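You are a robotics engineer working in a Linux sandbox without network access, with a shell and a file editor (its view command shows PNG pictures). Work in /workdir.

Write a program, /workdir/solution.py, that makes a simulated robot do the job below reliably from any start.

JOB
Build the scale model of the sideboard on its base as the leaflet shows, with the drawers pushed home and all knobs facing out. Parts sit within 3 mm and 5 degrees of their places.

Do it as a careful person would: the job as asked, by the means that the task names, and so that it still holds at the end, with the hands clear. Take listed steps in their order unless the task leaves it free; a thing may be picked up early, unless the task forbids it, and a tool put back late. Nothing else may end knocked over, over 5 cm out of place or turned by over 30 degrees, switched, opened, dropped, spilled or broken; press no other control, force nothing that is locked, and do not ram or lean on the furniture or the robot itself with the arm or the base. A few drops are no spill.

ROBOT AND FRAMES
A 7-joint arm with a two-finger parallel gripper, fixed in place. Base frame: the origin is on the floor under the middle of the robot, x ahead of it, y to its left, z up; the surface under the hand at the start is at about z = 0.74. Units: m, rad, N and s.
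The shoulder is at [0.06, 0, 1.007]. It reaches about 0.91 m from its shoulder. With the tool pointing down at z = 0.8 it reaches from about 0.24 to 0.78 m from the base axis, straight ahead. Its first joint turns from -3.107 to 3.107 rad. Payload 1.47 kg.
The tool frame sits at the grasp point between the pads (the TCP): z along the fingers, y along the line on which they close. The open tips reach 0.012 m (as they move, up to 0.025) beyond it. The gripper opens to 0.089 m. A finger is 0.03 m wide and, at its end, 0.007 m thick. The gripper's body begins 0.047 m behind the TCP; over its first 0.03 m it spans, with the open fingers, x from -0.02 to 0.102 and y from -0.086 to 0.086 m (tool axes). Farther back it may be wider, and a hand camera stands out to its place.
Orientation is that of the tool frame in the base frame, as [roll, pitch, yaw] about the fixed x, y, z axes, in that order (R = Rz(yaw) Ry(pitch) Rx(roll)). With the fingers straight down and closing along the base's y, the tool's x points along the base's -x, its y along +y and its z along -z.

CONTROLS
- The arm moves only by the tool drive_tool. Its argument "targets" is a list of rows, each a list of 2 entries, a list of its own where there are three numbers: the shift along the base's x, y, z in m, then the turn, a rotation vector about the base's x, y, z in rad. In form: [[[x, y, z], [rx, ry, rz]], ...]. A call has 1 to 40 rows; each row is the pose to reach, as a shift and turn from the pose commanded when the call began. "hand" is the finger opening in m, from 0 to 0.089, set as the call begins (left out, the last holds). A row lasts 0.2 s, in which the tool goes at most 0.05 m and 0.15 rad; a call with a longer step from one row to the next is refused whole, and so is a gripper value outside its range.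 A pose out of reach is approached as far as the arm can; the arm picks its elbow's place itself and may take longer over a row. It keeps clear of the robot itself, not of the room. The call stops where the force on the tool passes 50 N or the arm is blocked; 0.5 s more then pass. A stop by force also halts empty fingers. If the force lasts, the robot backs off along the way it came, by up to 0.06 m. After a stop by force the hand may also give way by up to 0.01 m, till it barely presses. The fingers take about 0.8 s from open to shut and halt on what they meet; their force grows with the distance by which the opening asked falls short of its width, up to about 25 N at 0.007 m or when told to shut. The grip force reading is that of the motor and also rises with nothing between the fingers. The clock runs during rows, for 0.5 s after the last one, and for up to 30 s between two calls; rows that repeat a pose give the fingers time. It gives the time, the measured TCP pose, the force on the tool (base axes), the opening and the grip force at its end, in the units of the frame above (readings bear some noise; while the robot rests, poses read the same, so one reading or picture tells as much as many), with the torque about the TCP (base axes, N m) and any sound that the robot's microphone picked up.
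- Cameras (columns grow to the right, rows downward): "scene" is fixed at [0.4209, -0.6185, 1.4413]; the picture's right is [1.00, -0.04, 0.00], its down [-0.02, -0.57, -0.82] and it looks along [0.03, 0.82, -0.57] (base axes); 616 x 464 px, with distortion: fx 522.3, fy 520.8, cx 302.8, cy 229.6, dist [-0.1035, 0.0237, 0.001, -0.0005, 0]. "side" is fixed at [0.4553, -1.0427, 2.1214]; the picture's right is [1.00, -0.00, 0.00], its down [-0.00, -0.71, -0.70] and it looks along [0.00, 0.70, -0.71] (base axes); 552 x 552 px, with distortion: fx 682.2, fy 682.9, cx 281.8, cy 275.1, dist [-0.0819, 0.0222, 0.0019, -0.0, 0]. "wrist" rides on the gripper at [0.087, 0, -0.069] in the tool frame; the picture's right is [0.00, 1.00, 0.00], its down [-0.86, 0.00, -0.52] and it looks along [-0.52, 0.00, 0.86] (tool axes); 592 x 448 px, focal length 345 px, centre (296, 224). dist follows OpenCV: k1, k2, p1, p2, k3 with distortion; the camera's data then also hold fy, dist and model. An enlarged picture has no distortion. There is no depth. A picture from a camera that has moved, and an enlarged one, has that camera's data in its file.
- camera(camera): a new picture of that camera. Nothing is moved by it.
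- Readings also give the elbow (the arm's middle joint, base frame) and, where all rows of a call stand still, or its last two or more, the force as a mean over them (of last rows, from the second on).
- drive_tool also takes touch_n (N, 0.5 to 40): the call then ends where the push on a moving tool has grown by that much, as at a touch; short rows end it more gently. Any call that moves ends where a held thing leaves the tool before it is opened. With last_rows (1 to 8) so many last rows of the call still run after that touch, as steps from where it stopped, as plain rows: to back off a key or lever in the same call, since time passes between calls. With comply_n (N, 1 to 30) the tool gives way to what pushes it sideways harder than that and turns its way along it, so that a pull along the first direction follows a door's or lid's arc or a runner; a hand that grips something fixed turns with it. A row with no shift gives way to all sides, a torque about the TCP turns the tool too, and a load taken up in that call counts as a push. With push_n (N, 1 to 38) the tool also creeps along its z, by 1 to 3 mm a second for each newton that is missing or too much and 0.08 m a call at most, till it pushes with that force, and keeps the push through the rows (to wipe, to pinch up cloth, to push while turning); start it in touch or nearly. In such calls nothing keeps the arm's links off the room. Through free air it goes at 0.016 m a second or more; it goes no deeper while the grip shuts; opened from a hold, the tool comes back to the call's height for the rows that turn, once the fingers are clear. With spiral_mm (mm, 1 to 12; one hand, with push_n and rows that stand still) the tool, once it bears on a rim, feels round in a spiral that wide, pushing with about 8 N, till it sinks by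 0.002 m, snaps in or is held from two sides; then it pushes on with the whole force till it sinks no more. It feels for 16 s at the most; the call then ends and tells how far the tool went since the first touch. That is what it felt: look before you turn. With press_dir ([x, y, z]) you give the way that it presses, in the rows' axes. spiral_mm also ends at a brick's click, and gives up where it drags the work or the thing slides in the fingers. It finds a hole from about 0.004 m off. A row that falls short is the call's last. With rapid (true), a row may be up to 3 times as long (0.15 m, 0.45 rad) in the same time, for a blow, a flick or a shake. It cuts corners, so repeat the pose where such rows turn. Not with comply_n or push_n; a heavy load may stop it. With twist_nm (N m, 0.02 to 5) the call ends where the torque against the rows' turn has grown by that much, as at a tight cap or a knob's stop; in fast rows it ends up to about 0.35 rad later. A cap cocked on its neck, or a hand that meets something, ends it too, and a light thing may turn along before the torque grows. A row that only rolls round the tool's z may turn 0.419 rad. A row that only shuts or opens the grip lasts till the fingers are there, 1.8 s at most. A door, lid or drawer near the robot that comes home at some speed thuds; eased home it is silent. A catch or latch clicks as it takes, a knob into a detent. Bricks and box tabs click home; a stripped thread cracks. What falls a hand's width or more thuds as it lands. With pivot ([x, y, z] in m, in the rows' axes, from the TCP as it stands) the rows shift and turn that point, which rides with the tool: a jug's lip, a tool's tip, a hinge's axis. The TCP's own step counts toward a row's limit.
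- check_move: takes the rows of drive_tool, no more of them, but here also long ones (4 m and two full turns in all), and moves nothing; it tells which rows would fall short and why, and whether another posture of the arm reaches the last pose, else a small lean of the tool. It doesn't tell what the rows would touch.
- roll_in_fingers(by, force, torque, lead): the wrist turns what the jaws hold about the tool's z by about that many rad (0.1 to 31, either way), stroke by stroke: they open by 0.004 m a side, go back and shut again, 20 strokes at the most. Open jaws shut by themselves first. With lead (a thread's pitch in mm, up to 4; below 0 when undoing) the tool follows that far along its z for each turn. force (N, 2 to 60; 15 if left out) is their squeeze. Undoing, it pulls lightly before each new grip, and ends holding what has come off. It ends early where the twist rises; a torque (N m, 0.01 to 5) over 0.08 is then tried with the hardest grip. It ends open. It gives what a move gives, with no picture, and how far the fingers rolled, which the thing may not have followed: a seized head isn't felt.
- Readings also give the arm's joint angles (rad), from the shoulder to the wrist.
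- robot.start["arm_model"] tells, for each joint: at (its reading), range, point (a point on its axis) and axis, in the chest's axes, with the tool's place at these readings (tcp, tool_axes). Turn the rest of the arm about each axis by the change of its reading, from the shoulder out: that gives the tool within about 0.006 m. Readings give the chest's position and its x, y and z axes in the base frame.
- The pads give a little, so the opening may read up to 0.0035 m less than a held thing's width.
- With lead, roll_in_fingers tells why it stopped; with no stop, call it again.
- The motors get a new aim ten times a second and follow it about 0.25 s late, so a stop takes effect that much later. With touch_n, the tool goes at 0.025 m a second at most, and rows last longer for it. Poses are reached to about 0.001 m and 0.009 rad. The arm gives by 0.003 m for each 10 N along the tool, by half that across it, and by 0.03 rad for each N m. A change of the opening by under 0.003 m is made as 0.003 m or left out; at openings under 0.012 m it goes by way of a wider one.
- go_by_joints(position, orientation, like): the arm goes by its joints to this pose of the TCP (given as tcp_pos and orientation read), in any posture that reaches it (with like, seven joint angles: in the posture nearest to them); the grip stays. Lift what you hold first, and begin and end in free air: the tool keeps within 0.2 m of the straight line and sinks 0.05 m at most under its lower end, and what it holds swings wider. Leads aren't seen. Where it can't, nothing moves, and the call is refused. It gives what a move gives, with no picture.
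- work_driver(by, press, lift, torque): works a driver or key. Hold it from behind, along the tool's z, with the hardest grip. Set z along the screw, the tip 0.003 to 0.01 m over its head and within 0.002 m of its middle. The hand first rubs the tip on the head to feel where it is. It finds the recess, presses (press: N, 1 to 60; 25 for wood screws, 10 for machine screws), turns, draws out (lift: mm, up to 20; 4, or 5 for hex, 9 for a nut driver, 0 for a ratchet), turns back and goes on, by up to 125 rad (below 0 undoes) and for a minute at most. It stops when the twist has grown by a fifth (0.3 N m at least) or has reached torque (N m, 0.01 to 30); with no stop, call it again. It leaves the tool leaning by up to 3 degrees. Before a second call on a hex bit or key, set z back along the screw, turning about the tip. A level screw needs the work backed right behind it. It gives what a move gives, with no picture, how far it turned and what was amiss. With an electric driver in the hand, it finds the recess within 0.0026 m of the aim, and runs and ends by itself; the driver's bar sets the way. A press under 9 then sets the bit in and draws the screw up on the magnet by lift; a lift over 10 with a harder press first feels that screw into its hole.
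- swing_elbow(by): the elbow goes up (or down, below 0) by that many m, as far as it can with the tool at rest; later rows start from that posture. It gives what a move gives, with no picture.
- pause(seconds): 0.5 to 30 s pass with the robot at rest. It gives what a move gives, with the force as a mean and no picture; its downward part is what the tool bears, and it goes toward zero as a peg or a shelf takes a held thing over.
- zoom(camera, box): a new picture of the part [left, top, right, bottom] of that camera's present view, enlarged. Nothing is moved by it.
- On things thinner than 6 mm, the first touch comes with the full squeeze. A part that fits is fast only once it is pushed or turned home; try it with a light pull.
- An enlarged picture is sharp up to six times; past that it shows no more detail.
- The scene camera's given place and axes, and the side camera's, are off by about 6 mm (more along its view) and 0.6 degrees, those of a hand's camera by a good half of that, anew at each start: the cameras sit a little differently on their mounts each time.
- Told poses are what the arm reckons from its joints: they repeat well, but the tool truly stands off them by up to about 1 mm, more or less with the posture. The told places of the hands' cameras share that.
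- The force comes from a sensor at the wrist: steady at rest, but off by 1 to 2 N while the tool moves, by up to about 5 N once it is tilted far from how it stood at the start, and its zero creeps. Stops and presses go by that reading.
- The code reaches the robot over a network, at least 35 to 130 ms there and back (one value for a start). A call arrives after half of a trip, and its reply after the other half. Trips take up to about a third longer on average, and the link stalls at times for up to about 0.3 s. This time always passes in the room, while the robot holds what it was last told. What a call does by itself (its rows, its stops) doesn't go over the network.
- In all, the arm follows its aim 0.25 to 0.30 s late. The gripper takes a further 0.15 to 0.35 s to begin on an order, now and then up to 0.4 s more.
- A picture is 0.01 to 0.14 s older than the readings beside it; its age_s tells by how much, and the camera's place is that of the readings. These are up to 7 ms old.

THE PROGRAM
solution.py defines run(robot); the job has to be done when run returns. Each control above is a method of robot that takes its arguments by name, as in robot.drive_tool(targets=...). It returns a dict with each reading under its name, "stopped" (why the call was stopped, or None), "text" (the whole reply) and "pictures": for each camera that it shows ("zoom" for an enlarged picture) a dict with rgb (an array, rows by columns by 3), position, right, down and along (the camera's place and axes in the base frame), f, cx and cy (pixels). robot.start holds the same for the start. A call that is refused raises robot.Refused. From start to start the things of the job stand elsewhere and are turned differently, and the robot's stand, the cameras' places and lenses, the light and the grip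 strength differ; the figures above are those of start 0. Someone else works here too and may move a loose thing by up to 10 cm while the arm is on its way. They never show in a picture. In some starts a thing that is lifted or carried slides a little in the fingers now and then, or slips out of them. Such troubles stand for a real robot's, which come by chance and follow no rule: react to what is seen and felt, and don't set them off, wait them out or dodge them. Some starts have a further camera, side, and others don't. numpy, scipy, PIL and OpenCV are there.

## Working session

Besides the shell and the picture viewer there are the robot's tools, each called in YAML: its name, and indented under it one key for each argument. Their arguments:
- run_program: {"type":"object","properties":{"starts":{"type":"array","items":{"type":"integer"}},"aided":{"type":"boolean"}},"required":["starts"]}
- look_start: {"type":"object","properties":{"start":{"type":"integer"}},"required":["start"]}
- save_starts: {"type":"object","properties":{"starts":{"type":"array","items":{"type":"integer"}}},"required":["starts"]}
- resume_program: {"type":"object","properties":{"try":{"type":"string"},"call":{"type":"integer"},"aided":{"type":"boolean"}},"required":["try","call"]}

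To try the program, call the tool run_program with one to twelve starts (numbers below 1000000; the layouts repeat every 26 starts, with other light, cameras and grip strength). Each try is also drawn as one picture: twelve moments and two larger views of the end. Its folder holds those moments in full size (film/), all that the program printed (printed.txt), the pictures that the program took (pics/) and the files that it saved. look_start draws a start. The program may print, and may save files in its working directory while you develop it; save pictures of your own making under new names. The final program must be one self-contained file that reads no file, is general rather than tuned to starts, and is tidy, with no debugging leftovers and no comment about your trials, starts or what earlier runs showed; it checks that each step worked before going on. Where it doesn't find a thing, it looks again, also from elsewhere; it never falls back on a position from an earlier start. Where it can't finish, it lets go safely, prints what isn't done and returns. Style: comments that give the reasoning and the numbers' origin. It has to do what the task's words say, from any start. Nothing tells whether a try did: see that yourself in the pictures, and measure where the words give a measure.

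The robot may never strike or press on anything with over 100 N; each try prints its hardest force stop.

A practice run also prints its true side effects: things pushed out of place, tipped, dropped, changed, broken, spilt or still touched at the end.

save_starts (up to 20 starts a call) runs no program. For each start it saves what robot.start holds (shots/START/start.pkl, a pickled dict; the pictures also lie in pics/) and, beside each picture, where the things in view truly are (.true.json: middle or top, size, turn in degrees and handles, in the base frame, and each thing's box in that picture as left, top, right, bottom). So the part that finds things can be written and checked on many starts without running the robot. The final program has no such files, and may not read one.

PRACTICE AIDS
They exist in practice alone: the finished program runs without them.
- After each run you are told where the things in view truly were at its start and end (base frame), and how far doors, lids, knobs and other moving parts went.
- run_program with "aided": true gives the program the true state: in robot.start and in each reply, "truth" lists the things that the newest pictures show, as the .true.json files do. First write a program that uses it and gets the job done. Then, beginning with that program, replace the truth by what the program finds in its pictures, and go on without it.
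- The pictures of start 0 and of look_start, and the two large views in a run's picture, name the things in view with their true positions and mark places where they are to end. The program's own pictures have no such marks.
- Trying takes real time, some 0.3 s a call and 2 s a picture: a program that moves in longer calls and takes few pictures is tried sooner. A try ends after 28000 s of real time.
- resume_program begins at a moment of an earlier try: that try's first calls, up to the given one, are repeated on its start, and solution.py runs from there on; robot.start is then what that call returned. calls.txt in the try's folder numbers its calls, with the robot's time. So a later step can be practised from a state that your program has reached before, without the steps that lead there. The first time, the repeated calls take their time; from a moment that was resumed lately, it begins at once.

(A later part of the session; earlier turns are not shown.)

```bash
cd /workdir; cat src/c_arm.py
```

```text
# ---------------------------------------------------------------------------- the arm

OUT_OF_REACH = "out of reach"


class Kinematics:
    """The arm's joints, from the model that the robot gives at the start."""

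    def __init__(self, start):
        model, chest = start["arm_model"], np.eye(4)
        chest[:3, :3] = np.transpose(start["chest axes"])
        chest[:3, 3] = 1000 * np.array(start["chest position"])
        self.zero, self.limits = np.array(model["at"]), np.array(model["range"])
        self.points = apply(chest, 1000 * np.array(model["point"]))
        self.axes = np.array(model["axis"]) @ chest[:3, :3].T
        self.axes /= np.linalg.norm(self.axes, axis=1, keepdims=True)
        self.tool = chest @ pose(1000 * np.array(model["tcp"]),
                                 Rotation.from_matrix(np.transpose(model["tool_axes"])).as_rotvec())
        self.shoulder = self.points[1]
        # The sixth joint can be as far from the shoulder as the straight arm is long. It lies
        # behind the TCP and off the tool's axis, on the side that the last joint turns it to.
        self.length = np.linalg.norm(self.points[3] - self.shoulder) + np.linalg.norm(self.points[5] - self.points[3])
        wrist = apply(inverse(self.tool), self.points[5])
        self.behind, self.aside = -wrist[2], np.hypot(*wrist[:2])

    def spare_reach(self, tool):
        """How much further the arm could stretch with the tool at this pose."""
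        shoulder = apply(inverse(tool), self.shoulder)
        return self.length - np.hypot(np.hypot(*shoulder[:2]) - self.aside, shoulder[2] + self.behind)

    def forearm(self, tool):
        """A bar from the wrist halfway to the shoulder. The elbow may swing to the side, but is never much lower."""
        wrist = apply(tool, -self.behind * Z)
        back = self.shoulder - wrist
        return Solids(np.linalg.qr(np.c_[back, Z, X])[0], wrist + back / 4, (np.linalg.norm(back) / 4 + 40, 65, 100))

    def within_reach(self, tool):
        """The pose, drawn in towards the robot as far as is needed to reach it."""
        inward = (self.shoulder - tool[:3, 3]) * (1, 1, 0)
        for share in np.arange(0, 0.6, 0.004):
            if self.spare_reach(shifted(tool, share * inward)) > 3:
                break
        return shifted(tool, share * inward)

    def forward(self, angles):
        turns = Rotation.from_rotvec(self.axes * (angles - self.zero)[:, None]).as_matrix()
        frame, link, points, axes = np.eye(4), np.eye(4), [], []
        for point, axis, turn in zip(self.points, self.axes, turns):
            points.append(apply(frame, point))
            axes.append(frame[:3, :3] @ axis)
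            link[:3, :3], link[:3, 3] = turn, point - turn @ point
            frame = frame @ link
        return frame @ self.tool, np.array(points), np.array(axes)

    def polar(self, tool):
        """Bearing and radius about the first joint, height, then the tool's roll and lean.

        A roll of 0 has the camera on the far side. The last joint follows the roll, and cannot
        pass through 180 degrees, where the camera faces the robot.
        """
        out = tool[:3, 3] - self.shoulder
        relative = spin(Z, -heading(out)) @ tool @ spin(X, 180)
        lean = np.cross(Z, relative[:3, 2])
        lean *= np.arccos(np.clip(relative[2, 2], -1, 1)) / (np.linalg.norm(lean) + 1e-12)
        roll = heading((pose(turn=-lean) @ relative)[:3, 0])
        return np.array([heading(out), np.hypot(*out[:2]), tool[2, 3], roll, *np.degrees(lean[:2])])

    def from_polar(self, polar):
        bearing, radius, height, roll, *lean = polar
        return (pose((*self.shoulder[:2], height)) @ spin(Z, bearing) @ pose((radius, 0, 0), np.radians([*lean, 0]))
                @ spin(Z, roll) @ spin(X, 180))

    def posture(self, tool):
        """Joint angles for the pose with the elbow straight up, or None."""
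        if self.spare_reach(tool) < 2:
            return None
        bearing, _, _, roll, *_ = self.polar(tool)
        angles, free = np.array([np.radians(bearing), 0.2, 0, 1.5, 0, 1.3, -np.radians(roll)]), [0, 1, 3, 4, 5, 6]
        for _ in range(40):
            reached, points, axes = self.forward(angles)
            # A radian is weighed as 300 mm, about the length of the hand.
            error = np.r_[tool[:3, 3] - reached[:3, 3], 300 * turn_of(tool @ inverse(reached))]
            if np.linalg.norm(error) < 0.3:
                inside = (angles > self.limits[:, 0] + 0.05) & (angles < self.limits[:, 1] - 0.05)
                return angles if inside.all() else None
            slope = np.r_[np.cross(axes, reached[:3, 3] - points).T, 300 * axes.T][:, free]
            step = slope.T @ np.linalg.solve(slope @ slope.T + 25 * np.eye(6), error)
            angles[free] += step * min(1.0, 0.5 / np.abs(step).max())
        return None

    def strain(self, tool):
        """0 for an easy pose; it grows near the limits of reach and roll and with a straight wrist."""
        angles = self.posture(tool)
        # The arm turns its wrist over rather than bend it backwards, and may then run into a joint's end.
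        if angles is None or abs(angles[6]) > 2.85 or angles[5] < 0.1:
            return np.inf
        return (max(0.0, 1 - self.spare_reach(tool) / 15) + 2 * max(0.0, abs(angles[6]) - 2.3)
                + 8 * max(0.0, 0.35 - angles[5]) + max(0.0, abs(angles[4]) - 1.2))


class Arm:
    """Moves the hand and takes its pictures.

    Poses are kept in the frame that the camera's told pose implies: that reading has no noise,
    while the TCP's reading has a small steady offset from it and some noise.
    """

    def __init__(self, robot):
        self.robot, self.joints, self.camera = robot, Kinematics(robot.start), Camera(robot, "wrist")
        # The reading has 0.15 mm of noise; its offset may be 0.7 mm and the mount's 3 mm.
        self.bias, self.normal, self.right = np.zeros(3), np.diag(np.repeat([0.15 / 0.7, 0.15 / 3], 3) ** 2), np.zeros(6)
        self.read(robot.start)
        self.anchor(robot.start["pictures"]["wrist"])

    def read(self, reply):
        self.reading = pose(1000 * np.array(reply["tcp_pos"]), Rotation.from_euler("xyz", reply["orientation"]).as_rotvec())
        self.at = shifted(self.reading, self.bias)
        self.opening = 1000 * reply["gripper_width"]
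        self.angles = np.array(reply["joint angles"])
        self.force = np.array(reply["contact_force"])

    def anchor(self, picture):
        """Takes the pose at which the picture was taken as the one that the next rows start from.

        The reading's offset stays put in the room and the mount's turns with the tool, so least
        squares over all pictures tell them apart.
        """
        tool = told_camera(picture) @ inverse(MOUNT)
        rows = np.c_[np.eye(3), tool[:3, :3]]
        self.normal += rows.T @ rows
        self.right += rows.T @ (tool - self.reading)[:3, 3]
        self.bias, mount = np.linalg.solve(self.normal, self.right).reshape(2, 3)
        self.at = self.aim = tool @ pose(-mount)

    def look(self, points=()):
        """A view of the hand camera, enlarged to the points."""
        picture = self.camera.picture(self.at @ MOUNT, points, 12.0)
        self.anchor(picture)
        return View(picture, self.camera.lens, fingers(self.opening).grown(0.7).at(self.at))

    def solids(self):
        """The hand, and the links as bars 130 mm thick: what the arm hides from the fixed cameras."""
        points = self.joints.forward(self.angles)[1]
        whole = hand(self.opening).at(self.at)
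        for start, end in itertools.pairwise([points[1] - 300 * Z, points[1], points[3], points[5]]):
            axes = np.linalg.qr(np.c_[end - start, X, Y])[0]
            whole += Solids(axes, (start + end) / 2, (np.linalg.norm(end - start) / 2 + 50, 65, 65))
        return whole

    def follow(self, path, **options):
        """Drives through the poses; gives the reason if the robot stops on the way."""
        path = list(path)
        while path:
            rows = []
            # A call has 40 rows at most, and a rotation vector is only clear below half a turn.
            while path and len(rows) < 40 and angle_between(path[0], self.aim) < 170:
                last = path.pop(0)
                rows.append([((last[:3, 3] - self.aim[:3, 3]) / 1000).tolist(), turn_of(last @ inverse(self.aim)).tolist()])
            reply = self.robot.drive_tool(targets=rows, **options)
            self.read(reply)
            if reply["stopped"] or OUT_OF_REACH in reply["text"]:
                self.aim = self.at
                if "left the tool" in (reply["stopped"] or ""):
                    raise Trouble("the part slipped out of the fingers")
                return reply["stopped"] or OUT_OF_REACH
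            self.aim = last
        return None

    def go(self, goal, step=45.0, **options):
        """A straight move; the repeated last row lets the arm, which follows late, come to rest."""
        return self.follow(line(self.aim, goal, step) + [goal], **options)

    def feel(self, goal, force=5.0):
        """A straight move that ends at a touch; gives how far short of the goal it ended.

        A stop takes effect 0.25 s late, so the first and last 9 mm, where touches are due, go at
        7.5 mm/s. 5 N is well above the sensor's error of 2 N and too little to shift a held part.
        """
        way = goal[:3, 3] - self.aim[:3, 3]
        way /= np.linalg.norm(way)
        rows = line(self.aim, goal, 1.5)
        rows = rows[:6] + rows[6:-6][2::3] + rows[6:][-6:]
        if not self.follow(rows + [goal], touch_n=force):
            return 0.0
        left = max(0.0, (goal - self.at)[:3, 3] @ way)
        self.aim = shifted(goal, -left * way)
        return left

    def rub(self, path, force, **options):
        """Follows the path while pressing down; the first rows give the force time to build up."""
        self.follow([self.aim] * 3 + path, push_n=force, press_dir=[0, 0, -1], **options)
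        self.aim = self.at

    def grip(self, opening):
        self.follow([self.aim], hand=opening / 1000)

    def rise(self, height):
        """Goes straight up, as far as the arm's reach allows."""
        path = [self.aim]
        for rise in np.arange(40, height + 40 - self.aim[2, 3], 40):
            path += line(path[-1], self.joints.within_reach(shifted(self.aim, rise * Z)), 48.0)
        self.follow(path)

    def unfold(self):
        """Goes by the joints, high over the bench, into the posture with the elbow up and the camera on the far side."""
        bearing = self.joints.polar(self.aim)[0]
        self.rise(TABLE + 420)
        for limit, radius in itertools.product((70, 35, 0), (520, 440)):
            goal = self.joints.from_polar([np.clip(bearing, -limit, limit), radius, TABLE + 460, 0, 0, 0])
            try:
                self.read(self.robot.go_by_joints(
                    position=(goal[:3, 3] / 1000).tolist(), like=self.joints.posture(goal).tolist(),
                    orientation=Rotation.from_matrix(goal[:3, :3]).as_euler("xyz").tolist()))
            except self.robot.Refused:
                continue
            self.aim = self.at
            return

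    def routes(self, goal):
        """Ways to the goal: up, round the first joint and down; the low and direct ones first."""
        first, last = self.joints.polar(self.aim), self.joints.polar(goal)
        for rise, radius in sorted(itertools.product(range(0, 330, 20), (2000, 520, 400)),
                                   key=lambda way: way[0] + 60 * (way[1] < 2000) + 30 * (way[1] < 500)):
            corners = [first]
            for end, inward in ((first, False), (first, True), (last, True), (last, False)):
                corner = end.copy()
                corner[2] = max(first[2], last[2]) + rise
                corner[1] = min(end[1], radius) if inward else end[1]
                corners.append(corner)
            corners.append(last)
            path = [self.aim]
            for start, end in zip(corners, corners[1:]):
                change = np.abs(end - start)
                length = np.linalg.norm([np.radians(change[0]) * max(start[1], end[1]), change[1], change[2]])
                turn = abs((end - start)[0] + (end - start)[3]) + np.hypot(*change[4:])
                count = int(np.ceil(max(length / 42, turn / 7.5) - 0.01))
                for k in range(1, count + 1):
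                    between = self.joints.within_reach(self.joints.from_polar(start + (end - start) * k / count))
                    path += line(path[-1], between, 48.0)
                # A repeated row keeps the arm, which follows late, from cutting the corner.
                path += path[-1:] * (count > 0)
            yield path + line(path[-1], goal, 48.0)

    def free_route(self, goal, body, obstacles):
        def room(tool):
            return (body.at(tool) + self.joints.forearm(tool)).gap(obstacles, 25.0)

        def clear(tool, margin):
            return room(tool) > min([margin] + [gap - 1.5 + 0.5 * np.linalg.norm((tool - end)[:2, 3]) for end, gap in ends])

        ends = [(end, room(end)) for end in (self.aim, goal)]
        # 20 mm covers tracking and the obstacles' uncertainty; less has to do right over the ends and in tight spots.
        for margin in (20.0, 6.0, 0.0):
            for path in self.routes(goal):
                if all(clear(tool, margin) for start, end in itertools.pairwise(path) for tool in line(start, end, 22.0)):
                    return path[1:]
        raise Trouble("there is no free way for the hand")

    def travel(self, goal, obstacles, load=None, opening=None):
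        """Goes to the goal through free air, with the load (in the tool frame) clear of everything."""
        body, options = hand(self.opening) + (load or Solids()), {}
        if opening is not None:
            body, options = body + fingers(opening), {"hand": opening / 1000}
        # The elbow wanders, as the third joint shows, until the first joint is at its end.
        for wound_up in (load is None and abs(self.angles[2]) > 0.7, True):
            if wound_up:
                self.unfold()
            stopped = self.follow(self.free_route(goal, body, obstacles), **options)
            if stopped != OUT_OF_REACH:
                break
        if stopped:
            raise Trouble(f"the arm stopped on its way: {stopped}")

    def view_poses(self, point, away, obstacles, rolls=(0, 45, -45, 90, -90, 135, -135), slants=(0, 15, 31, -15, -30)):
        """Poses from which the camera sees the point; the easy ones, and those listed early, first."""
        options = []
        for (rank, slant), (order, roll) in itertools.product(enumerate(slants), enumerate(rolls)):
            upright = spin(Z, heading(point - self.joints.shoulder) + roll) @ spin(X, 180)
            tool = upright @ spin(Y, np.degrees(np.arcsin(-MOUNT[0, 2])) - slant)
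            tool = shifted(tool, point - apply(tool @ MOUNT, (0, 0, away)))
            if (hand(WIDEST).at(tool) + self.joints.forearm(tool)).gap(obstacles) > 20:
                options.append((0.3 * rank + 0.05 * order + self.joints.strain(tool), tool))
        tools = [tool for cost, tool in sorted(options, key=lambda option: option[0]) if cost < np.inf]
        if not tools:
            raise Trouble("the camera cannot get over the spot")
        return tools
```

```bash
cd /workdir; cat src/d_kit.py
```

```text
# ---------------------------------------------------------------------------- the kit
# Sizes were measured in rectified close-ups of the hand camera. Each part has the model's
# axes, as it stands in the model, and its origin in the middle of its main body.

UPRIGHT, FACE_UP = np.eye(4), spin(X, -90)


class Handle:
    """Where a part can be pinched: the fingers come from up to the point and close along the axis.

    depths are how far the tips may pass the point, the best first. Handles with a cost of 2 or
    more are for parts that have fallen over. A board that lies can be raised by a handle with a
    lever, which is the length from there to the opposite edge.
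    """

    def __init__(self, point, up, axis, width, depths, cost=0.0, rolls=(0,), lever=0.0, steepest=60):
        self.point, self.up, self.axis, self.width = np.array(point, float), up, axis, width
        self.depths, self.cost, self.rolls, self.lever = depths, cost, rolls, lever
        self.pitches = [pitch for pitch in (0, -8, 8, -18, 18, -30, 30, -45, 45, -60, 60) if abs(pitch) <= steepest]


class Grasp:
    """The tool's pose in the part's frame. It is pitched about the closing axis, and rolled off it."""

    PAD = np.array([(x, 0, -z) for x in np.linspace(-15, 15, 11) for z in range(38)])

    def __init__(self, handle, turn, depth, flip, pitch, roll):
        up, closing = handle.up, flip * handle.axis
        square = np.eye(4)
        square[:3, :3] = np.c_[np.cross(closing, -up), closing, -up]
        square = square @ spin(Y, pitch)
        tool = square @ spin(X, roll)
        # The patch of the pad that lies on the part is centred under the handle's point.
        pad = apply(tool, self.PAD)
        heights = pad @ up - (pad @ up).min()
        patch = pad[heights <= depth].mean(0)
        self.depth = depth + handle.width / 2 * abs(np.sin(np.radians(roll)))
        tip = handle.point - patch + up * (patch @ up - (pad @ up).min() - self.depth)
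        behind = pose(-tip_reach(handle.width) * Z)
        self.tool = turn @ shifted(tool, tip) @ behind
        # A thin part turns to lie flat between the pads; a wide one mostly stays as it was met.
        self.flat = turn @ shifted(square, tip) @ behind
        self.closed = self.flat if handle.width < 20 else self.tool
        self.point, self.up = apply(turn, handle.point), turn[:3, :3] @ up
        self.lever = handle.lever * (depth == handle.depths[0] and not roll)
        # 6 mm a side clears the error of a located part, and 3.5 mm frees one that is let go.
        self.width, self.opening = handle.width, min(handle.width + 12, WIDEST)
        self.release = np.clip(handle.width + 7, 12.0, WIDEST)
        self.cost = handle.cost + handle.depths.index(depth) + abs(pitch) / 20 + abs(roll) / 4


class Kind:
    """A sort of part. alike lists the axes about which half a turn leaves it the same.

    size is that of its main body. Between two moves it may be set on the bench, turned as in rests.
    """

    def __init__(self, name, shape, size, alike, handles, rests=()):
        self.name, self.shape, self.size, self.handles, self.rests = name, shape, np.array(size), handles, rests
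        self.alike = [np.eye(4)] + [spin(axis, 180) for axis in alike]
        self.body = Shape([block(*size)])

    def grasps(self):
        """All ways to pinch it, the plainest first."""
        grasps = [Grasp(handle, *choice) for handle in self.handles for choice in itertools.product(
            self.alike, handle.depths, (-1, 1), handle.pitches, handle.rolls)]
        distinct = {tuple(grasp.tool.round(2).ravel()): grasp for grasp in reversed(grasps)}.values()
        return sorted((grasp for grasp in distinct if hand(max(grasp.opening - 2, grasp.width + 1)).at(grasp.tool).gap(self.shape.solids) > 0),
                      key=lambda grasp: grasp.cost)

    def nearest(self, frame, other):
        """The pose, among those that look the same as frame, that is turned least from other."""
        return min((frame @ turn for turn in self.alike), key=lambda option: angle_between(option, other))

    def mistakes(self):
        """The turns after which its body has nearly the same outline, but the part is another way round."""
        turns = []
        for vector in Rotation.create_group("O").as_rotvec():
            turn = pose(turn=vector)
            if (np.abs(np.abs(turn[:3, :3]) @ self.size - self.size).max() < 21
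                    and all(angle_between(self.nearest(turn, other), other) > 1 for other in turns)):
                turns.append(turn)
        return turns


def wall_kind(name, sides):
    """An upright, 10 x 80 x 90 with 7 mm tenons; grooves and a shelf ledge on the given sides."""
    blocks = [block(10, 65, 90), block((-1.7 if -1 in sides else -5, 1.7), 75, 90)]
    blocks += [block((5 * s, 9 * s), 64, (-7, -3), 0.4) for s in sides]
    handles = [Handle((0, 0, 45), Z, X, 10, (22,)), Handle((0, 0, 45), Z, Y, 80, (22,), 2)]
    for end in (-1, 1):
        blocks += [block(10, (37.5 * end, 40 * end), 90), block(6, (14 * end, 28 * end), 104, 1.2, 0.2)]
        blocks += [block((5 * s, 9 * s), (29 * end, 32 * end), (-3, 0), 0.4) for s in sides]
        handles += [Handle((12 * end, 0, 45), Z, Y, 80, (26,), 2), Handle((0, 40 * end, 25), end * Y, X, 10, (22,), 2)]
        handles += [Handle((5 * end, 0, z), end * X, Y, 80, (8,), 2) for z in (0, 30)]
    # Where the open hand has no room, a lying upright is fetched by its ledge, or else by a tenon.
    handles += [Handle((9, 0, -5), X, Z, 4, (3.2,), 3, steepest=8)]
    handles += [Handle((-3, y, z), -X, Y, 14, (6.5,), 5, steepest=0) for y in (-21, 21) for z in (-61.5, 61.5) if len(sides) < 2]
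    # On its ledge it lies with its top down by 4.8 degrees.
    rests = [spin(Y, 94.8), spin(X, 90)] + [spin(Y, -90), spin(X, -90)] * (len(sides) < 2)
    return Kind(name, Shape(blocks), (10, 80, 90), [Z] * (len(sides) - 1), handles, sorted(rests, key=lambda rest: abs(rest[2, 1])))


def shelf_kind(name, length):
    # On the tray the tips pass below the shelf, and there is room to lean the fingers.
    handles = [Handle((x, 0, 3), Z, Y, 56, (10, 4.7), 1.5 * (x > 0), (0, -12, 12)) for x in (0, length / 2 - 18)]
    handles += [Handle((0, 0, 3), Z, X, length, (4.7,), 2)] * (length < WIDEST)
    return Kind(name, Shape([block(length, 56, 6, 0.8)]), (length, 56, 6), (X, Y, Z), handles, [UPRIGHT])


def board_handles(length, middles):
    """A board's handles on its upper edge, and others on all edges for when it has fallen."""
    handles = [Handle((x, 0, 44.5), Z, Y, 4, (16, 6), 0, (0, -4, 4), 89) for x in middles]
    handles += [Handle((0, 0, -44.5), -Z, Y, 4, (16, 6), 2, lever=89)]
    for side in (-1, 1):
        handles += [Handle((x * (length / 2 - 10), 0, 44.5 * side), side * Z, Y, 4, (16, 6), 2) for x in (-1, 1)]
        handles += [Handle((side * length / 2, 0, z), side * X, Y, 4, (16, 6), 2, lever=length * (z == 0)) for z in (-28, 0, 28)]
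    return handles


def board_kind(name, length):
    # A narrow one can also be carried flat, to a spot where there is room to raise it.
    across = [Handle((0, -2, 0), -Y, X, length, (3.2,), 2, steepest=0)] * (length < WIDEST)
    return Kind(name, Shape([block(length, 4, 89, 0.8)]), (length, 4, 89), (X, Y, Z), board_handles(length, [0]) + across,
                [FACE_UP] * len(across))


WALL_X = np.array([-174.0, -72.0, 0.0, 72.0, 174.0])
BAY_X = (WALL_X[1:] + WALL_X[:-1]) / 2
END, DIVIDER = wall_kind("end", (1,)), wall_kind("divider", (-1, 1))
WIDE_SHELF, NARROW_SHELF = shelf_kind("wide shelf", 91), shelf_kind("narrow shelf", 61)
WIDE_BOARD, NARROW_BOARD = board_kind("wide backboard", 98), board_kind("narrow backboard", 68)
# A door is taken beside its knob; it has five dark slats on both faces.
DOOR = Kind("door", Shape([block(98, 4, 89, 0.8), block(7.5, (-10, -4), (34.5, 40.5))],
                          marks=[block((x - 3.8, x + 3.8), 4.3, 62, 0.0) for x in range(-30, 31, 15)]), (98, 4, 89), (),
            board_handles(98, [-23, 23]) + [Handle((0, -10, 37.5), -Y, X, 7.5, (7,), 2)], [FACE_UP])
BOARDS = WIDE_BOARD, NARROW_BOARD, DOOR
# Only the front, above the knob, can be held while a drawer goes in. The other handles fetch it.
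DRAWER = Kind("drawer", Shape([block(61, (-36, -31), 41, 0.6), block(9.5, (-46, -36), 9.5, None),
                               block((-29, -26), (-31, 36), (-20.5, 15.5)), block((26, 29), (-31, 36), (-20.5, 15.5)),
                               block(52, (33, 36), (-20.5, 15.5)), block(52, (-31, 33), (-20.5, -17.5))]), (59, 72, 39), (),
              [Handle((0, -33.5, 20.5), Z, Y, 5, (12,)), Handle((0, 12, 15.5), Z, X, 58, (25,), 0.5),
               Handle((-27.5, 0, 15.5), Z, X, 3, (15,), 1), Handle((27.5, 0, 15.5), Z, X, 3, (15,), 1),
               Handle((0, 34.5, 15.5), Z, Y, 3, (15,), 1), Handle((0, 12, -20.5), -Z, X, 58, (25,), 2),
               Handle((0, -36, 0), -Y, X, 61, (14,), 2), Handle((0, 36, 0), Y, X, 58, (25,), 2),
               Handle((-29, 0, 0), -X, Y, 72, (20,), 2), Handle((29, 0, 0), X, Y, 72, (20,), 2)],
              [UPRIGHT, FACE_UP])
# No finger fits between the two planks, so the second one is held by its upper 6 mm only.
PLANK = Kind("top plank", Shape([block(370, 41.6, 11)], [block((x - 3.25, x + 3.25), 14.5, (-5.5, 2)) for x in WALL_X]),
             (370, 41.6, 11), (Z,),
             [Handle((0, 0, 5.5), Z, Y, 41.6, (9,)), Handle((0, 0, 5.5), Z, Y, 41.6, (6,), 1, steepest=18),
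              Handle((0, 0, -5.5), -Z, Y, 41.6, (9,), 2), Handle((0, 20.8, 0), Y, Z, 11, (22,), 2)], [UPRIGHT])

BASE_TOP = TABLE + 32.0
BASE = Shape([block(364, 80, (-11, 0)), block(320, 106, (-32, -17), None)],
             [block((x - 3.25, x + 3.25), (13.75 * s, 28.25 * s), (-8, 0)) for x in WALL_X for s in (-1, 1)])


class Place:
    """Where a part of a kind belongs, and the straight way on which it gets there.

    stroke is the length of that way from where the part first could touch the model. A part
    may be let go short of home by one of the given lengths, to be pushed the rest of the way.
    """

    def __init__(self, kind, frame, way, stroke, shorts=(0.0,), holder=None, bare=False):
        self.kind, self.frame, self.way, self.stroke, self.shorts, self.holder = kind, frame, way, stroke, shorts, holder
        # How far short of it a touch may come. On the bare bench any touch will do; a board's height
        # in the hand is only known to 1.5 mm, but nothing can stop it that near home.
        self.slack = np.inf if bare else 2.7 if kind in BOARDS else 1.2
        # What it costs to get on from here, if the part is only set down to be taken anew.
        self.cost = 0.0
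        # A drawer is carried above its floor, by about half of its 2 mm of room under the ledges.
        self.lift = 1.2 * Z * (abs(way @ Z) < 0.5)

    def at(self, frame):
        return Place(self.kind, frame @ self.frame, frame[:3, :3] @ self.way, self.stroke, self.shorts)

    def proud(self, frame, points):
        """How far short of home these points of a part at this pose are."""
        return (apply(self.frame, points) - apply(self.kind.nearest(frame, self.frame), points)) @ self.way

    def contains(self, frame):
        """Whether the middle of a part at this pose is on the way in."""
        offset = (frame - self.frame)[:3, 3]
        return np.linalg.norm(np.cross(offset, self.way)) < 5 and abs(offset @ self.way) < self.stroke + 2

    def holds(self, frame):
        """Whether a part at this pose is on the way in and the right way round, though perhaps not home."""
        return self.contains(frame) and angle_between(self.kind.nearest(frame, self.frame), self.frame) < 8


# The leaflet's steps 2 to 8; the base of step 1 is already on its jig. Walls sink by their
# 7 mm tenons, shelves rest on ledges 42 mm up, and the backboards stop the drawers.
BAYS = [(BAY_X[k], WIDE_SHELF, WIDE_BOARD) for k in (0, 3)] + [(BAY_X[k], NARROW_SHELF, NARROW_BOARD) for k in (1, 2)]
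STEPS = [
    [Place(END, pose((WALL_X[k], 0, 45)) @ spin(Z, turn), -Z, 7) for k, turn in ((4, 180), (0, 0))],
    [Place(DIVIDER, pose((x, 0, 45)), -Z, 7) for x in WALL_X[3:0:-1]],
    [Place(shelf, pose((x, 0, 45)), -Z, 48) for x, shelf, _ in BAYS],
    [Place(board, pose((x, 35, 44.5)), -Z, 90) for x, _, board in BAYS],
    [Place(DRAWER, pose((BAY_X[k], -3, z + 20.5)), Y, 73, (0, 12)) for k, z in ((1, 0), (2, 0), (1, 48))],
    [Place(DOOR, pose((BAY_X[k], -35, 44.5)), -Z, 90) for k in (0, 3)],
    [Place(PLANK, pose((0, y, 95.5)), -Z, 7, np.arange(0, 8.6, 0.5)) for y in (21, -21)],
]


class Holder:
    """A rack or tray with its origin on the bench top; each spot may hold one of its kinds.

    sideways tells which kinds also fit a spot when turned over, and by which turns.
    """

    def __init__(self, name, blocks, spots, kinds, outlines, slot=None, sideways=()):
        slots = [block(*(np.add(spot[k], (-slot[k] / 2, slot[k] / 2)) for k in (0, 1)), (8, blocks[0][1][2]))
                 for spot in spots if slot]
        self.name, self.shape, self.kinds = name, Shape(blocks, slots, spacing=4.0), kinds
        self.spots, self.sideways = [pose(spot) for spot in spots], dict(sideways)
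        self.members = [(Shape(blocks, spacing=5.0), np.eye(4)), *zip(outlines, self.spots)]
        self.full = Shape.joined(self.members)


# Parts stand 8 mm above the bench in the racks' slots; the shelves lie on two rails.
WALL_RACK = Holder("rack of uprights", [block(222, 100, (0, 24.5))], [(46 * k, 0, 60) for k in range(-2, 3)],
                   [END] * 2 + [DIVIDER] * 3, [Shape([block(10, 80, 90)], spacing=5.0)] * 5, (12, 84),
                   {PLANK: [spin(Y, 90)]})
BOARD_RACK = Holder("rack of boards", [block(116, 218, (0, 25))], [(0, 38 * k - 95, 52.5) for k in range(6)],
                    [DOOR, NARROW_BOARD, WIDE_BOARD] * 2,
                    [Shape([block(length, 4, 89, 0.8)], spacing=5.0) for length in (98, 98, 68, 68, 98, 98)], (102, 4.8),
                    {kind: [spin(Y, 90)] + [spin(Y, -90)] * (kind is DOOR) for kind in BOARDS})
TRAY = Holder("tray", [block(208, 132, (0, 4), None), block(210, (-66, -30), (4, 18)), block(210, (30, 66), (4, 18))],
              [(x, y, 21) for x in (-47, 62) for y in (-48, 48)], [WIDE_SHELF, NARROW_SHELF] * 2,
              [WIDE_SHELF.shape] * 2 + [NARROW_SHELF.shape] * 2)
# The leaflet leans back by 30 degrees from its lower edge; the second box is its prop.
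LEAFLET = Shape.joined([(Shape([block(422, (0, 3), (2, 304))], spacing=8.0), spin(X, -30))])
LEAFLET.solids += Solids.of([block(422, (60, 170), (0, 100))])
```

```bash
cd /workdir; cat src/e_bench.py
```

```text
# ---------------------------------------------------------------------------- the bench

BENCH_TOP = Solids.of([block(3000, 3000, (TABLE - 100, TABLE))])
ON_BENCH = pose(TABLE * Z)
# Along and across the base, this covers all of the bench that the arm reaches.
WORK_AREA = (-750, 800), (-350, 480)


class Part(Thing):
    """A part of the kit, or a holder."""

    def __init__(self, kind, frame):
        super().__init__(kind.shape, frame)
        self.kind, self.seated, self.strayed = kind, False, False


def resting(shape, turn=np.eye(4)):
    """The pose of the shape, turned so, on the bench top under the robot's origin."""
    return shifted(turn, (TABLE - shape.solids.at(turn).span(Z)[0]) * Z)


def redness(views, points, blockers):
    """(R - G) / (R + G) at each point: below 0 on the green bench, about 0.2 on the dark wood."""
    total = sum(view.colours(points) * view.shows(points, blockers)[:, None] for view in views)
    return (total[:, 0] - total[:, 1]) / (total[:, 0] + total[:, 1] + 1)


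class Bench:
    """What stands where, and the looks by which it is found out."""

    def __init__(self, arm):
        self.arm, self.base, self.fixtures, self.holders, self.parts = arm, None, [], [], []
        self.green = self.top = None
        self.cameras = [Camera(arm.robot, name) for name in arm.robot.start["pictures"] if name != "wrist"]

    def things(self, *without):
        return [thing for thing in self.fixtures + self.holders + self.parts if thing not in without]

    def obstacles(self, *without):
        return BENCH_TOP + solids_of(self.things(*without))

    def holder_of(self, part):
        return next((holder for holder in self.holders if holder.solids().gap(part.solids()) < 2), None)

    def move_to_view(self, point, away, **choices):
        self.arm.travel(self.arm.view_poses(point, away, self.obstacles(), **choices)[0], self.obstacles(), opening=WIDEST)

    def look_at(self, point, away, points=(), **choices):
        self.move_to_view(point, away, **choices)
        return self.arm.look(points)

    def watch(self, points, margin=15.0):
        """A view of the points from each fixed camera."""
        return [View(camera.picture(camera.whole.told, points, margin), camera.lens, self.arm.solids())
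                for camera in self.cameras]

    def sweep(self, bearings, radius):
        """Pictures straight down from 0.6 m above the bench, well above all that stands on it."""
        tools = [self.arm.joints.from_polar([bearing, radius, TABLE + 490, 0, 0, -31.1]) for bearing in bearings]
        if distance(tools[-1], self.arm.at) < distance(tools[0], self.arm.at):
            tools.reverse()
        views = []
        for tool in tools:
            self.arm.travel(tool, self.obstacles(), opening=WIDEST)
            views.append(self.arm.look())
        return views

    def detect(self, plan, shape, rests, count, known, headings=360, plausible=lambda frame: True):
        """Up to count good fits of the shape that overlap neither each other nor the known things."""
        blockers, spread = solids_of(known), leeway(6, 6, 0.7, 0.3, 0.3, 4)
        fits = []
        for rest in rests:
            for guess in plan.candidates(shape, rest, 3 + 2 * count, headings):
                # From above, a drawer looks much the same whichever way it is turned.
                for turn in (0, 90, 180, 270) if shape is DRAWER.shape else (0,):
                    start = turned(guess, guess[:3, 3], Z, turn)
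                    fits.append(refine(plan.views, shape, start, spread, blockers, reaches=(6, 3, 2)))
        found = []
        for fit in sorted(fits, key=lambda fit: -fit.evidence):
            solids = shape.solids.at(fit.frame)
            if len(found) < count and fit.score > 0.62 and solids.gap(blockers) > -4 and plausible(fit.frame):
                found.append(fit)
                blockers += solids
        return found

    def find_base(self, views):
        def fits_from(guess):
            # Until the camera's seat is known the views disagree, so each is fitted by itself.
            return [refine([view], BASE, guess, leeway(6, 6, 3, 0.3, 0.3, 4), Solids(), reaches=(8, 5, 3, 2)) for view in views]

        guesses = Plan(views, np.eye(4), (-300, 850), (-850, 850)).candidates(BASE, pose(BASE_TOP * Z), 5, 180)
        fits = max(map(fits_from, guesses), key=lambda fits: sum(fit.evidence for fit in fits))
        best = max(fits, key=lambda fit: fit.evidence)
        if best.evidence < 25:
            raise Trouble("the base is not to be seen")
        frame = pose((*best.frame[:2, 3], BASE_TOP)) @ spin(Z, heading(best.frame[:3, 0]))
        self.base = Thing(BASE, frame if frame[:2, 1] @ frame[:2, 3] > 0 else frame @ spin(Z, 180))

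    def calibrate(self, views):
        """Fits the base, which is level and at a known height, together with the camera's seat.

        It takes views from near and far, with the hand turned as it will be at work. The seat is
        off by up to 10 mm, too far for the edges to draw it in. So the base is first found in
        each view by itself: the shift of the camera that makes these agree is the first guess.
        """
        lens, base = self.arm.camera.lens, self.base
        lens.offset = np.eye(4)
        rows, places, close_ups = [np.r_[0, 0, 0, 3 * Z]], [3 * BASE_TOP], []
        for x, away, roll, slant in ((0, 330, 0, 0), (-90, 240, 90, 31), (0, 240, 0, 31), (90, 240, -90, 31)):
            view = self.look_at(apply(base.frame, (x, 0, 0)), away, rolls=(roll, 0), slants=(slant, 15))
            fit = locate([view], BASE, base.frame, leeway(24, 24, 12, 0, 0, 1), leeway(5, 5, 5, 0.3, 0.3, 1),
                         Solids(), step=2.0)
            close_ups.append(view)
            if fit.score > 0.7:
                rows += list(np.c_[-view.told[:3, :3], np.eye(3)])
                places += list(fit.frame[:3, 3])
        guess = np.linalg.lstsq(np.r_[rows, 0.1 * np.eye(6)[:3]], np.r_[places, 0, 0, 0], rcond=None)[0]
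        lens.offset = pose(guess[:3])
        fit = refine(views + close_ups, BASE, pose((*guess[3:5], BASE_TOP), turn_of(base.frame)),
                     leeway(8, 8, 0.3, 0.05, 0.05, 2), Solids(), reaches=(6, 4, 3, 2, 1, 0.6), calibrate=True)
        if fit.score < 0.75:
            lens.offset = np.eye(4)
            raise Trouble("the base does not fit its pictures")
        base.frame = fit.frame

    def find_leaflet(self, views):
        """It stands somewhere behind the base and matters only as an obstacle."""
        def fit_from(frame, span):
            return locate(views, LEAFLET, frame, leeway(span, span, 0, 0, 0, span / 3.5), leeway(8, 8, 1, 0.5, 0.5, 3),
                          Solids(), step=5.0)

        guesses = [self.base.frame @ pose((x, y, TABLE - BASE_TOP)) for x in (-160, 0, 160) for y in (180, 330)]
        fits = [fit_from(fit_from(guess, 80).frame, 30) for guess in guesses]
        best = max(fits, key=lambda fit: fit.shown * (fit.score - 0.4))
        return [Thing(LEAFLET, best.frame)] if best.score > 0.45 else []

    def map_top(self, views):
        """Notes where the bare green top shows, on a 10 mm grid; its hull is the bench's outline."""
        grid = np.array(list(itertools.product(range(-700, 700, 10), range(-400, 300, 10), [TABLE - BASE_TOP])))
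        points = apply(self.base.frame, grid)
        red = redness(views, points, Solids())
        green = (red < np.percentile(red, 15) / 2).reshape(140, 70).astype(np.uint8)
        green = cv2.morphologyEx(green, cv2.MORPH_OPEN, np.ones((3, 3))).ravel() > 0
        self.top = cv2.convexHull(points[green, :2].astype(np.float32))
        # It will be bare, too, where the loose parts and their shadows are now.
        covered = solids_of(self.parts).grown(30.0).contain(points) & [self.inside(point) > 0 for point in points]
        self.green = points[green | covered, :2]

    def inside(self, point):
        """How far the point lies within the bench's outline."""
        return cv2.pointPolygonTest(self.top, (float(point[0]), float(point[1])), True)

    def bare_spots(self, size, part):
        """Poses, square to the base, on patches of this size that are free for the part; those within easy reach first."""
        scaled = 2 * self.green @ self.base.frame[:2, :2] / size
        filled = cKDTree(scaled).query_ball_point(scaled, 1.0, p=np.inf, return_length=True)
        patch, things, taken = Solids.of([block(*size, (TABLE, TABLE + 50))]), solids_of(self.things(part)), []
        for k in np.argsort(np.abs(np.linalg.norm(self.green - self.arm.joints.shoulder[:2], axis=1) - 520)):
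            if filled[k] >= 0.97 * filled.max() and all(np.linalg.norm(scaled[k] - other) > 0.85 for other in taken):
                spot = pose((*self.green[k], 0)) @ spin(Z, heading(self.base.frame[:3, 0]))
                if patch.at(spot).gap(things) > 5:
                    taken.append(scaled[k])
                    yield spot

    def find_kit(self, views):
        """The holders and the loose parts, roughly. Until stock is taken, a holder counts as full."""
        plan = Plan(views, self.base.frame, *WORK_AREA)
        holders, parts = [], []
        for kind in (TRAY, BOARD_RACK, WALL_RACK):
            found = self.detect(plan, kind.full, [ON_BENCH], 1, self.fixtures + holders, 360 if kind is TRAY else 180)
            if not found:
                raise Trouble(f"the {kind.name} is not to be seen")
            holders.append(Part(kind, found[0].frame))
            holders[-1].shape = kind.full

        def dark(frame):
            return np.median(redness(views, apply(frame, np.linspace((-170, 0, 6), (170, 0, 6), 30)), Solids())) > 0.06

        for kind, count, options in ((PLANK, 2, {"headings": 180, "plausible": dark}), (DRAWER, 3, {})):
            found = self.detect(plan, kind.shape, [resting(kind.shape)], count, self.fixtures + holders + parts, **options)
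            if len(found) < count:
                raise Trouble(f"a {kind.name} is not to be seen")
            parts += [Part(kind, fit.frame) for fit in found]
        self.holders, self.parts = holders, parts

    def take_stock(self, thing):
        """Looks down on a holder from three sides and tells which part stands in which spot."""
        holder = thing.kind
        spots = np.array([spot[:3, 3] for spot in holder.spots])
        along = np.eye(3)[np.ptp(spots, axis=0).argmax()]
        top = holder.full.solids.span(Z)[1] * Z
        corners = thing.solids().corners()
        views = [self.look_at(apply(thing.frame, top + offset * along), 230, corners) for offset in (-90, 0, 90)]
        thing.frame = refine(views, holder.full, thing.frame, leeway(3, 3, 0.5, 0.2, 0.2, 1), self.obstacles(thing),
                             reaches=(3, 2, 1)).frame
        fits = {}
        for k, spot in enumerate(holder.spots):
            blockers = Shape.joined(holder.members[:k + 1] + holder.members[k + 2:]).solids.at(thing.frame)
            for kind in set(holder.kinds):
                # Uprights may lean in their slots, about their feet.
                foot = thing.frame @ spot @ pose(kind.shape.solids.span(Z)[0] * Z)
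                spans = leeway(1, 1, 0, 0, 4 * (holder is WALL_RACK), 0)
                turns = (0,) if any(turn[2, 2] > 0 for turn in kind.alike[1:]) else (0, 180)
                fits[k, kind] = max((locate(views, kind.shape, thing.frame @ spot @ spin(Z, turn), spans,
                                            leeway(2, 2, 0.5, 2, 2, 1), blockers, foot) for turn in turns),
                                    key=lambda fit: fit.evidence)
        kinds = max(itertools.permutations(holder.kinds), key=lambda order: sum(fits[entry].evidence for entry in enumerate(order)))
        thing.shape = holder.shape
        self.parts += [Part(kind, fits[k, kind].frame) for k, kind in enumerate(kinds)]

    def settle(self, camera, views):
        """Corrects a fixed camera's pose by what the hand camera has found; gives whether that worked."""
        things = [thing for thing in self.things() if thing.shape is not LEAFLET]
        whole, told = Shape.joined([(thing.shape, thing.frame) for thing in things]), camera.whole.told
        # It is told to within about 6 mm and 0.6 degrees; the search covers three times that.
        fit = locate(views, whole, np.eye(4), leeway(0, 0, 0, 2, 2, 2), leeway(6, 6, 12, 0.5, 0.5, 0.5),
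                     self.obstacles(*things), told, step=4.0)
        camera.lens.offset = inverse(told) @ inverse(fit.frame) @ told
        return fit.score > 0.6

    def survey(self):
        """Finds everything; while something is missing, pictures from other places are added."""
        views, calibrated = [], False
        for bearings, radius in ((range(-90, 109, 33), 560), (range(-75, 106, 30), 420), (range(-80, 101, 20), 640)):
            views += self.sweep(bearings, radius)
            try:
                if not calibrated:
                    self.find_base(views)
                    self.fixtures = [self.base] + self.find_leaflet(views)
                    self.calibrate(views)
                    self.fixtures = [self.base] + (self.find_leaflet(views) or self.fixtures[1:])
                    calibrated = True
                self.find_kit(views)
                self.map_top(views)
                break
            except Trouble as trouble:
                missing = trouble
        else:
            raise missing
        outline = solids_of([self.base] + self.holders).corners()
        watched = []
        for holder in sorted(self.holders, key=lambda holder: heading(holder.frame[:3, 3])):
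            self.take_stock(holder)
            watched.append(self.watch(outline, 30.0))
        self.cameras = [camera for camera, views in zip(self.cameras, zip(*watched)) if self.settle(camera, views)]

    def follow_holder(self, views, holder, missing):
        """Finds a holder anew, since it is loose, and moves its parts with it."""
        moving = [holder] + [part for part in self.parts if self.holder_of(part) is holder]
        whole = Shape.joined([(thing.shape, inverse(holder.frame) @ thing.frame) for thing in moving if thing is not missing])
        known = self.things(missing, *moving)
        fit = refine(views, whole, holder.frame, leeway(3, 3, 0.3, 0.1, 0.1, 2), solids_of(known), reaches=(4, 2, 1))
        if fit.score < 0.6:
            plan = Plan(views, holder.frame @ spin(Z, -60), (-300, 300), (-300, 300))
            fit = next(iter(self.detect(plan, whole, [ON_BENCH], 1, known, 120)), Fit(holder.frame))
        change = fit.frame @ inverse(holder.frame)
        for thing in moving:
            thing.frame = change @ thing.frame

    def remeasure(self, views, middle, part, *unseen):
        """Measures the loose parts that this one may have knocked; an upright leans in its slot by up to 9 degrees."""
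        for other in self.parts:
            if other is not part and not other.seated and np.linalg.norm(other.frame[:3, 3] - middle) < 100:
                foot = other.frame @ pose(other.shape.solids.span(Z)[0] * Z)
                fit = locate(views, other.shape, other.frame, leeway(3, 3, 0, 0, 12 * (other.kind in (END, DIVIDER)), 0),
                             leeway(2, 2, 0.5, 1, 2, 2), self.obstacles(other, *unseen), foot)
                if fit.score > 0.6:
                    other.frame = fit.frame

    def room_for(self, part):
        """Gives a test of whether the part could lie at a pose, if it may overlap others by so much."""
        # It may stand in a holder's slot, reach 3.4 mm into the model's grooves, and push loose parts aside.
        loose = [other for other in self.parts if other is not part and not other.seated]
        solid = self.obstacles(part, *self.holders, *loose)
        taken = sum((other.kind.body.solids.at(other.frame).grown(1.5) for other in loose), solids_of(self.holders))

        def test(frame, overlap=6.0):
            return (self.inside(frame[:3, 3]) > 0 and not taken.contain(frame[None, :3, 3])[0]
                    and part.kind.body.solids.at(frame).gap(solid, 0.0) > -overlap)

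        return test

    def recognise(self, views, part, guesses):
        """Takes the best of the guesses at the part's body, tried each way round; gives whether one fits."""
        kind, blockers, spread, room = part.kind, self.obstacles(part), leeway(4, 4, 4, 6, 6, 6), self.room_for(part)

        def best_first(fits, overlap):
            return sorted((fit for fit in fits if room(fit.frame, overlap) and kind.shape.solids.at(fit.frame).gap(blockers) < 5),
                          key=lambda fit: -fit.evidence)

        swaps = {tuple(np.abs(turn).round().ravel()): turn for turn in kind.mistakes()}.values()
        bodies = best_first((refine(views, kind.body, guess @ turn, spread, blockers, reaches=(8, 5, 2, 1))
                             for guess in [part.frame, *guesses] if room(guess, 12.0) for turn in swaps), 9.0)
        fits = best_first((refine(views, kind.shape, body.frame @ turn, spread, blockers, reaches=(6, 3, 2, 1, 0.6))
                           for body in bodies[:3] for turn in kind.mistakes()), 5.0)
        stay = refine(views, kind.shape, part.frame, spread / 4, blockers)
        # A few edges fit by chance almost anywhere, so a new pose needs about a whole view's worth.
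        # Where its other ways round look the same, it keeps the one it had.
        best = max([stay] + [fit for fit in fits if fit.evidence > 50], key=lambda fit: fit.evidence + 30 * (fit is stay))
        print("  recognised", [(round(float(f.score), 2), round(f.shown), f.frame[:3, 3].round().tolist()) for f in [stay] + fits[:3]])  # DEV
        if best.score < 0.7:
            return False
        sunk = TABLE - kind.shape.solids.at(best.frame).span(Z)[0]
        part.frame = shifted(best.frame, sunk * Z * (sunk > -1.5))
        return True

    def flat_guesses(self, plan, kind):
        """Likely poses of a part that lies on the bench, or flat on a holder, on the base or on the model."""
        turns = [turn for _, turn in sorted(zip(kind.size, (spin(Y, 90), spin(X, 90), UPRIGHT)), key=lambda side: side[0])]
        rests, bearers = [resting(kind.body, turn) for turn in turns], self.obstacles().grown(4.0)
        guesses = [guess for rest in rests[:1 if kind is PLANK else 3] for guess in plan.candidates(kind.body, rest, 10, 180)]
        for thing in [self.base, *self.holders[:1], *[part for part in self.parts if part.seated][:1]]:
            raised = plan.candidates(kind.body, shifted(rests[0], (thing.solids().span(Z)[1] - TABLE) * Z), 25, 180)
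            guesses += [guess for guess in raised if bearers.contain(guess[None, :3, 3] - kind.size.min() / 2 * Z)[0]][:6]
        return guesses

    def search_near(self, views, part, middle):
        """Brings the things round the middle up to date, then looks for the part among the edges that are left."""
        for holder in self.holders:
            if np.linalg.norm(holder.frame[:3, 3] - middle) < 200:
                self.follow_holder(views, holder, part)
        self.remeasure(views, middle, part, part)
        strays, room = Strays(views, middle, self.things(part)), self.room_for(part)
        guesses = self.flat_guesses(Plan(views, pose(middle), (-300, 300), (-300, 300)), part.kind)
        for span in (70, 150):
            guesses += strays.poses(part.kind.body, np.r_[middle[:2] - span, TABLE], middle + (span, span, 75), room)[:8]
        found = self.recognise(views, part, guesses)
        if found:
            self.remeasure(views, part.frame[:3, 3], part)
        return found

    def look_about(self, middle):
        """Six views of a spot from places far apart, and those of the fixed cameras."""
        arm = self.arm
        tools = arm.view_poses(middle, 300, self.obstacles())
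        chosen, views = tools[:1], []
        while len(chosen) < min(6, len(tools)):
            chosen.append(max(tools, key=lambda tool: min(distance(tool @ MOUNT, other @ MOUNT) for other in chosen)))
        for tool in sorted(chosen, key=lambda tool: arm.joints.polar(tool)[3]):
            arm.travel(tool, self.obstacles(), opening=WIDEST)
            # The arm may hide the spot from the fixed cameras, so they look at the start and at the end.
            views += [arm.look()] + (self.watch(middle, 170.0) if not views else [])
        return views + self.watch(middle, 170.0)

    def find_again(self, part, spot):
        """Looks for a part that has fallen or been moved: round the spot first, then all over the bench."""
        part.strayed = True
        for radius in (560, 420, 640, None):
            over_base = self.base.solids().gap(Solids(np.eye(3), spot, (0, 0, 500))) < 0
            middle = np.r_[spot[:2], 45 + (BASE_TOP if over_base else TABLE)]
            if self.search_near(self.look_about(middle), part, middle):
                return
            if radius:
                views = self.sweep(range(-84, 109, 16), radius)
                self.recognise(views, part, self.flat_guesses(Plan(views, self.base.frame, *WORK_AREA), part.kind))
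                spot = part.frame[:3, 3]
        raise Trouble(f"the {part.kind.name} is lost")
```

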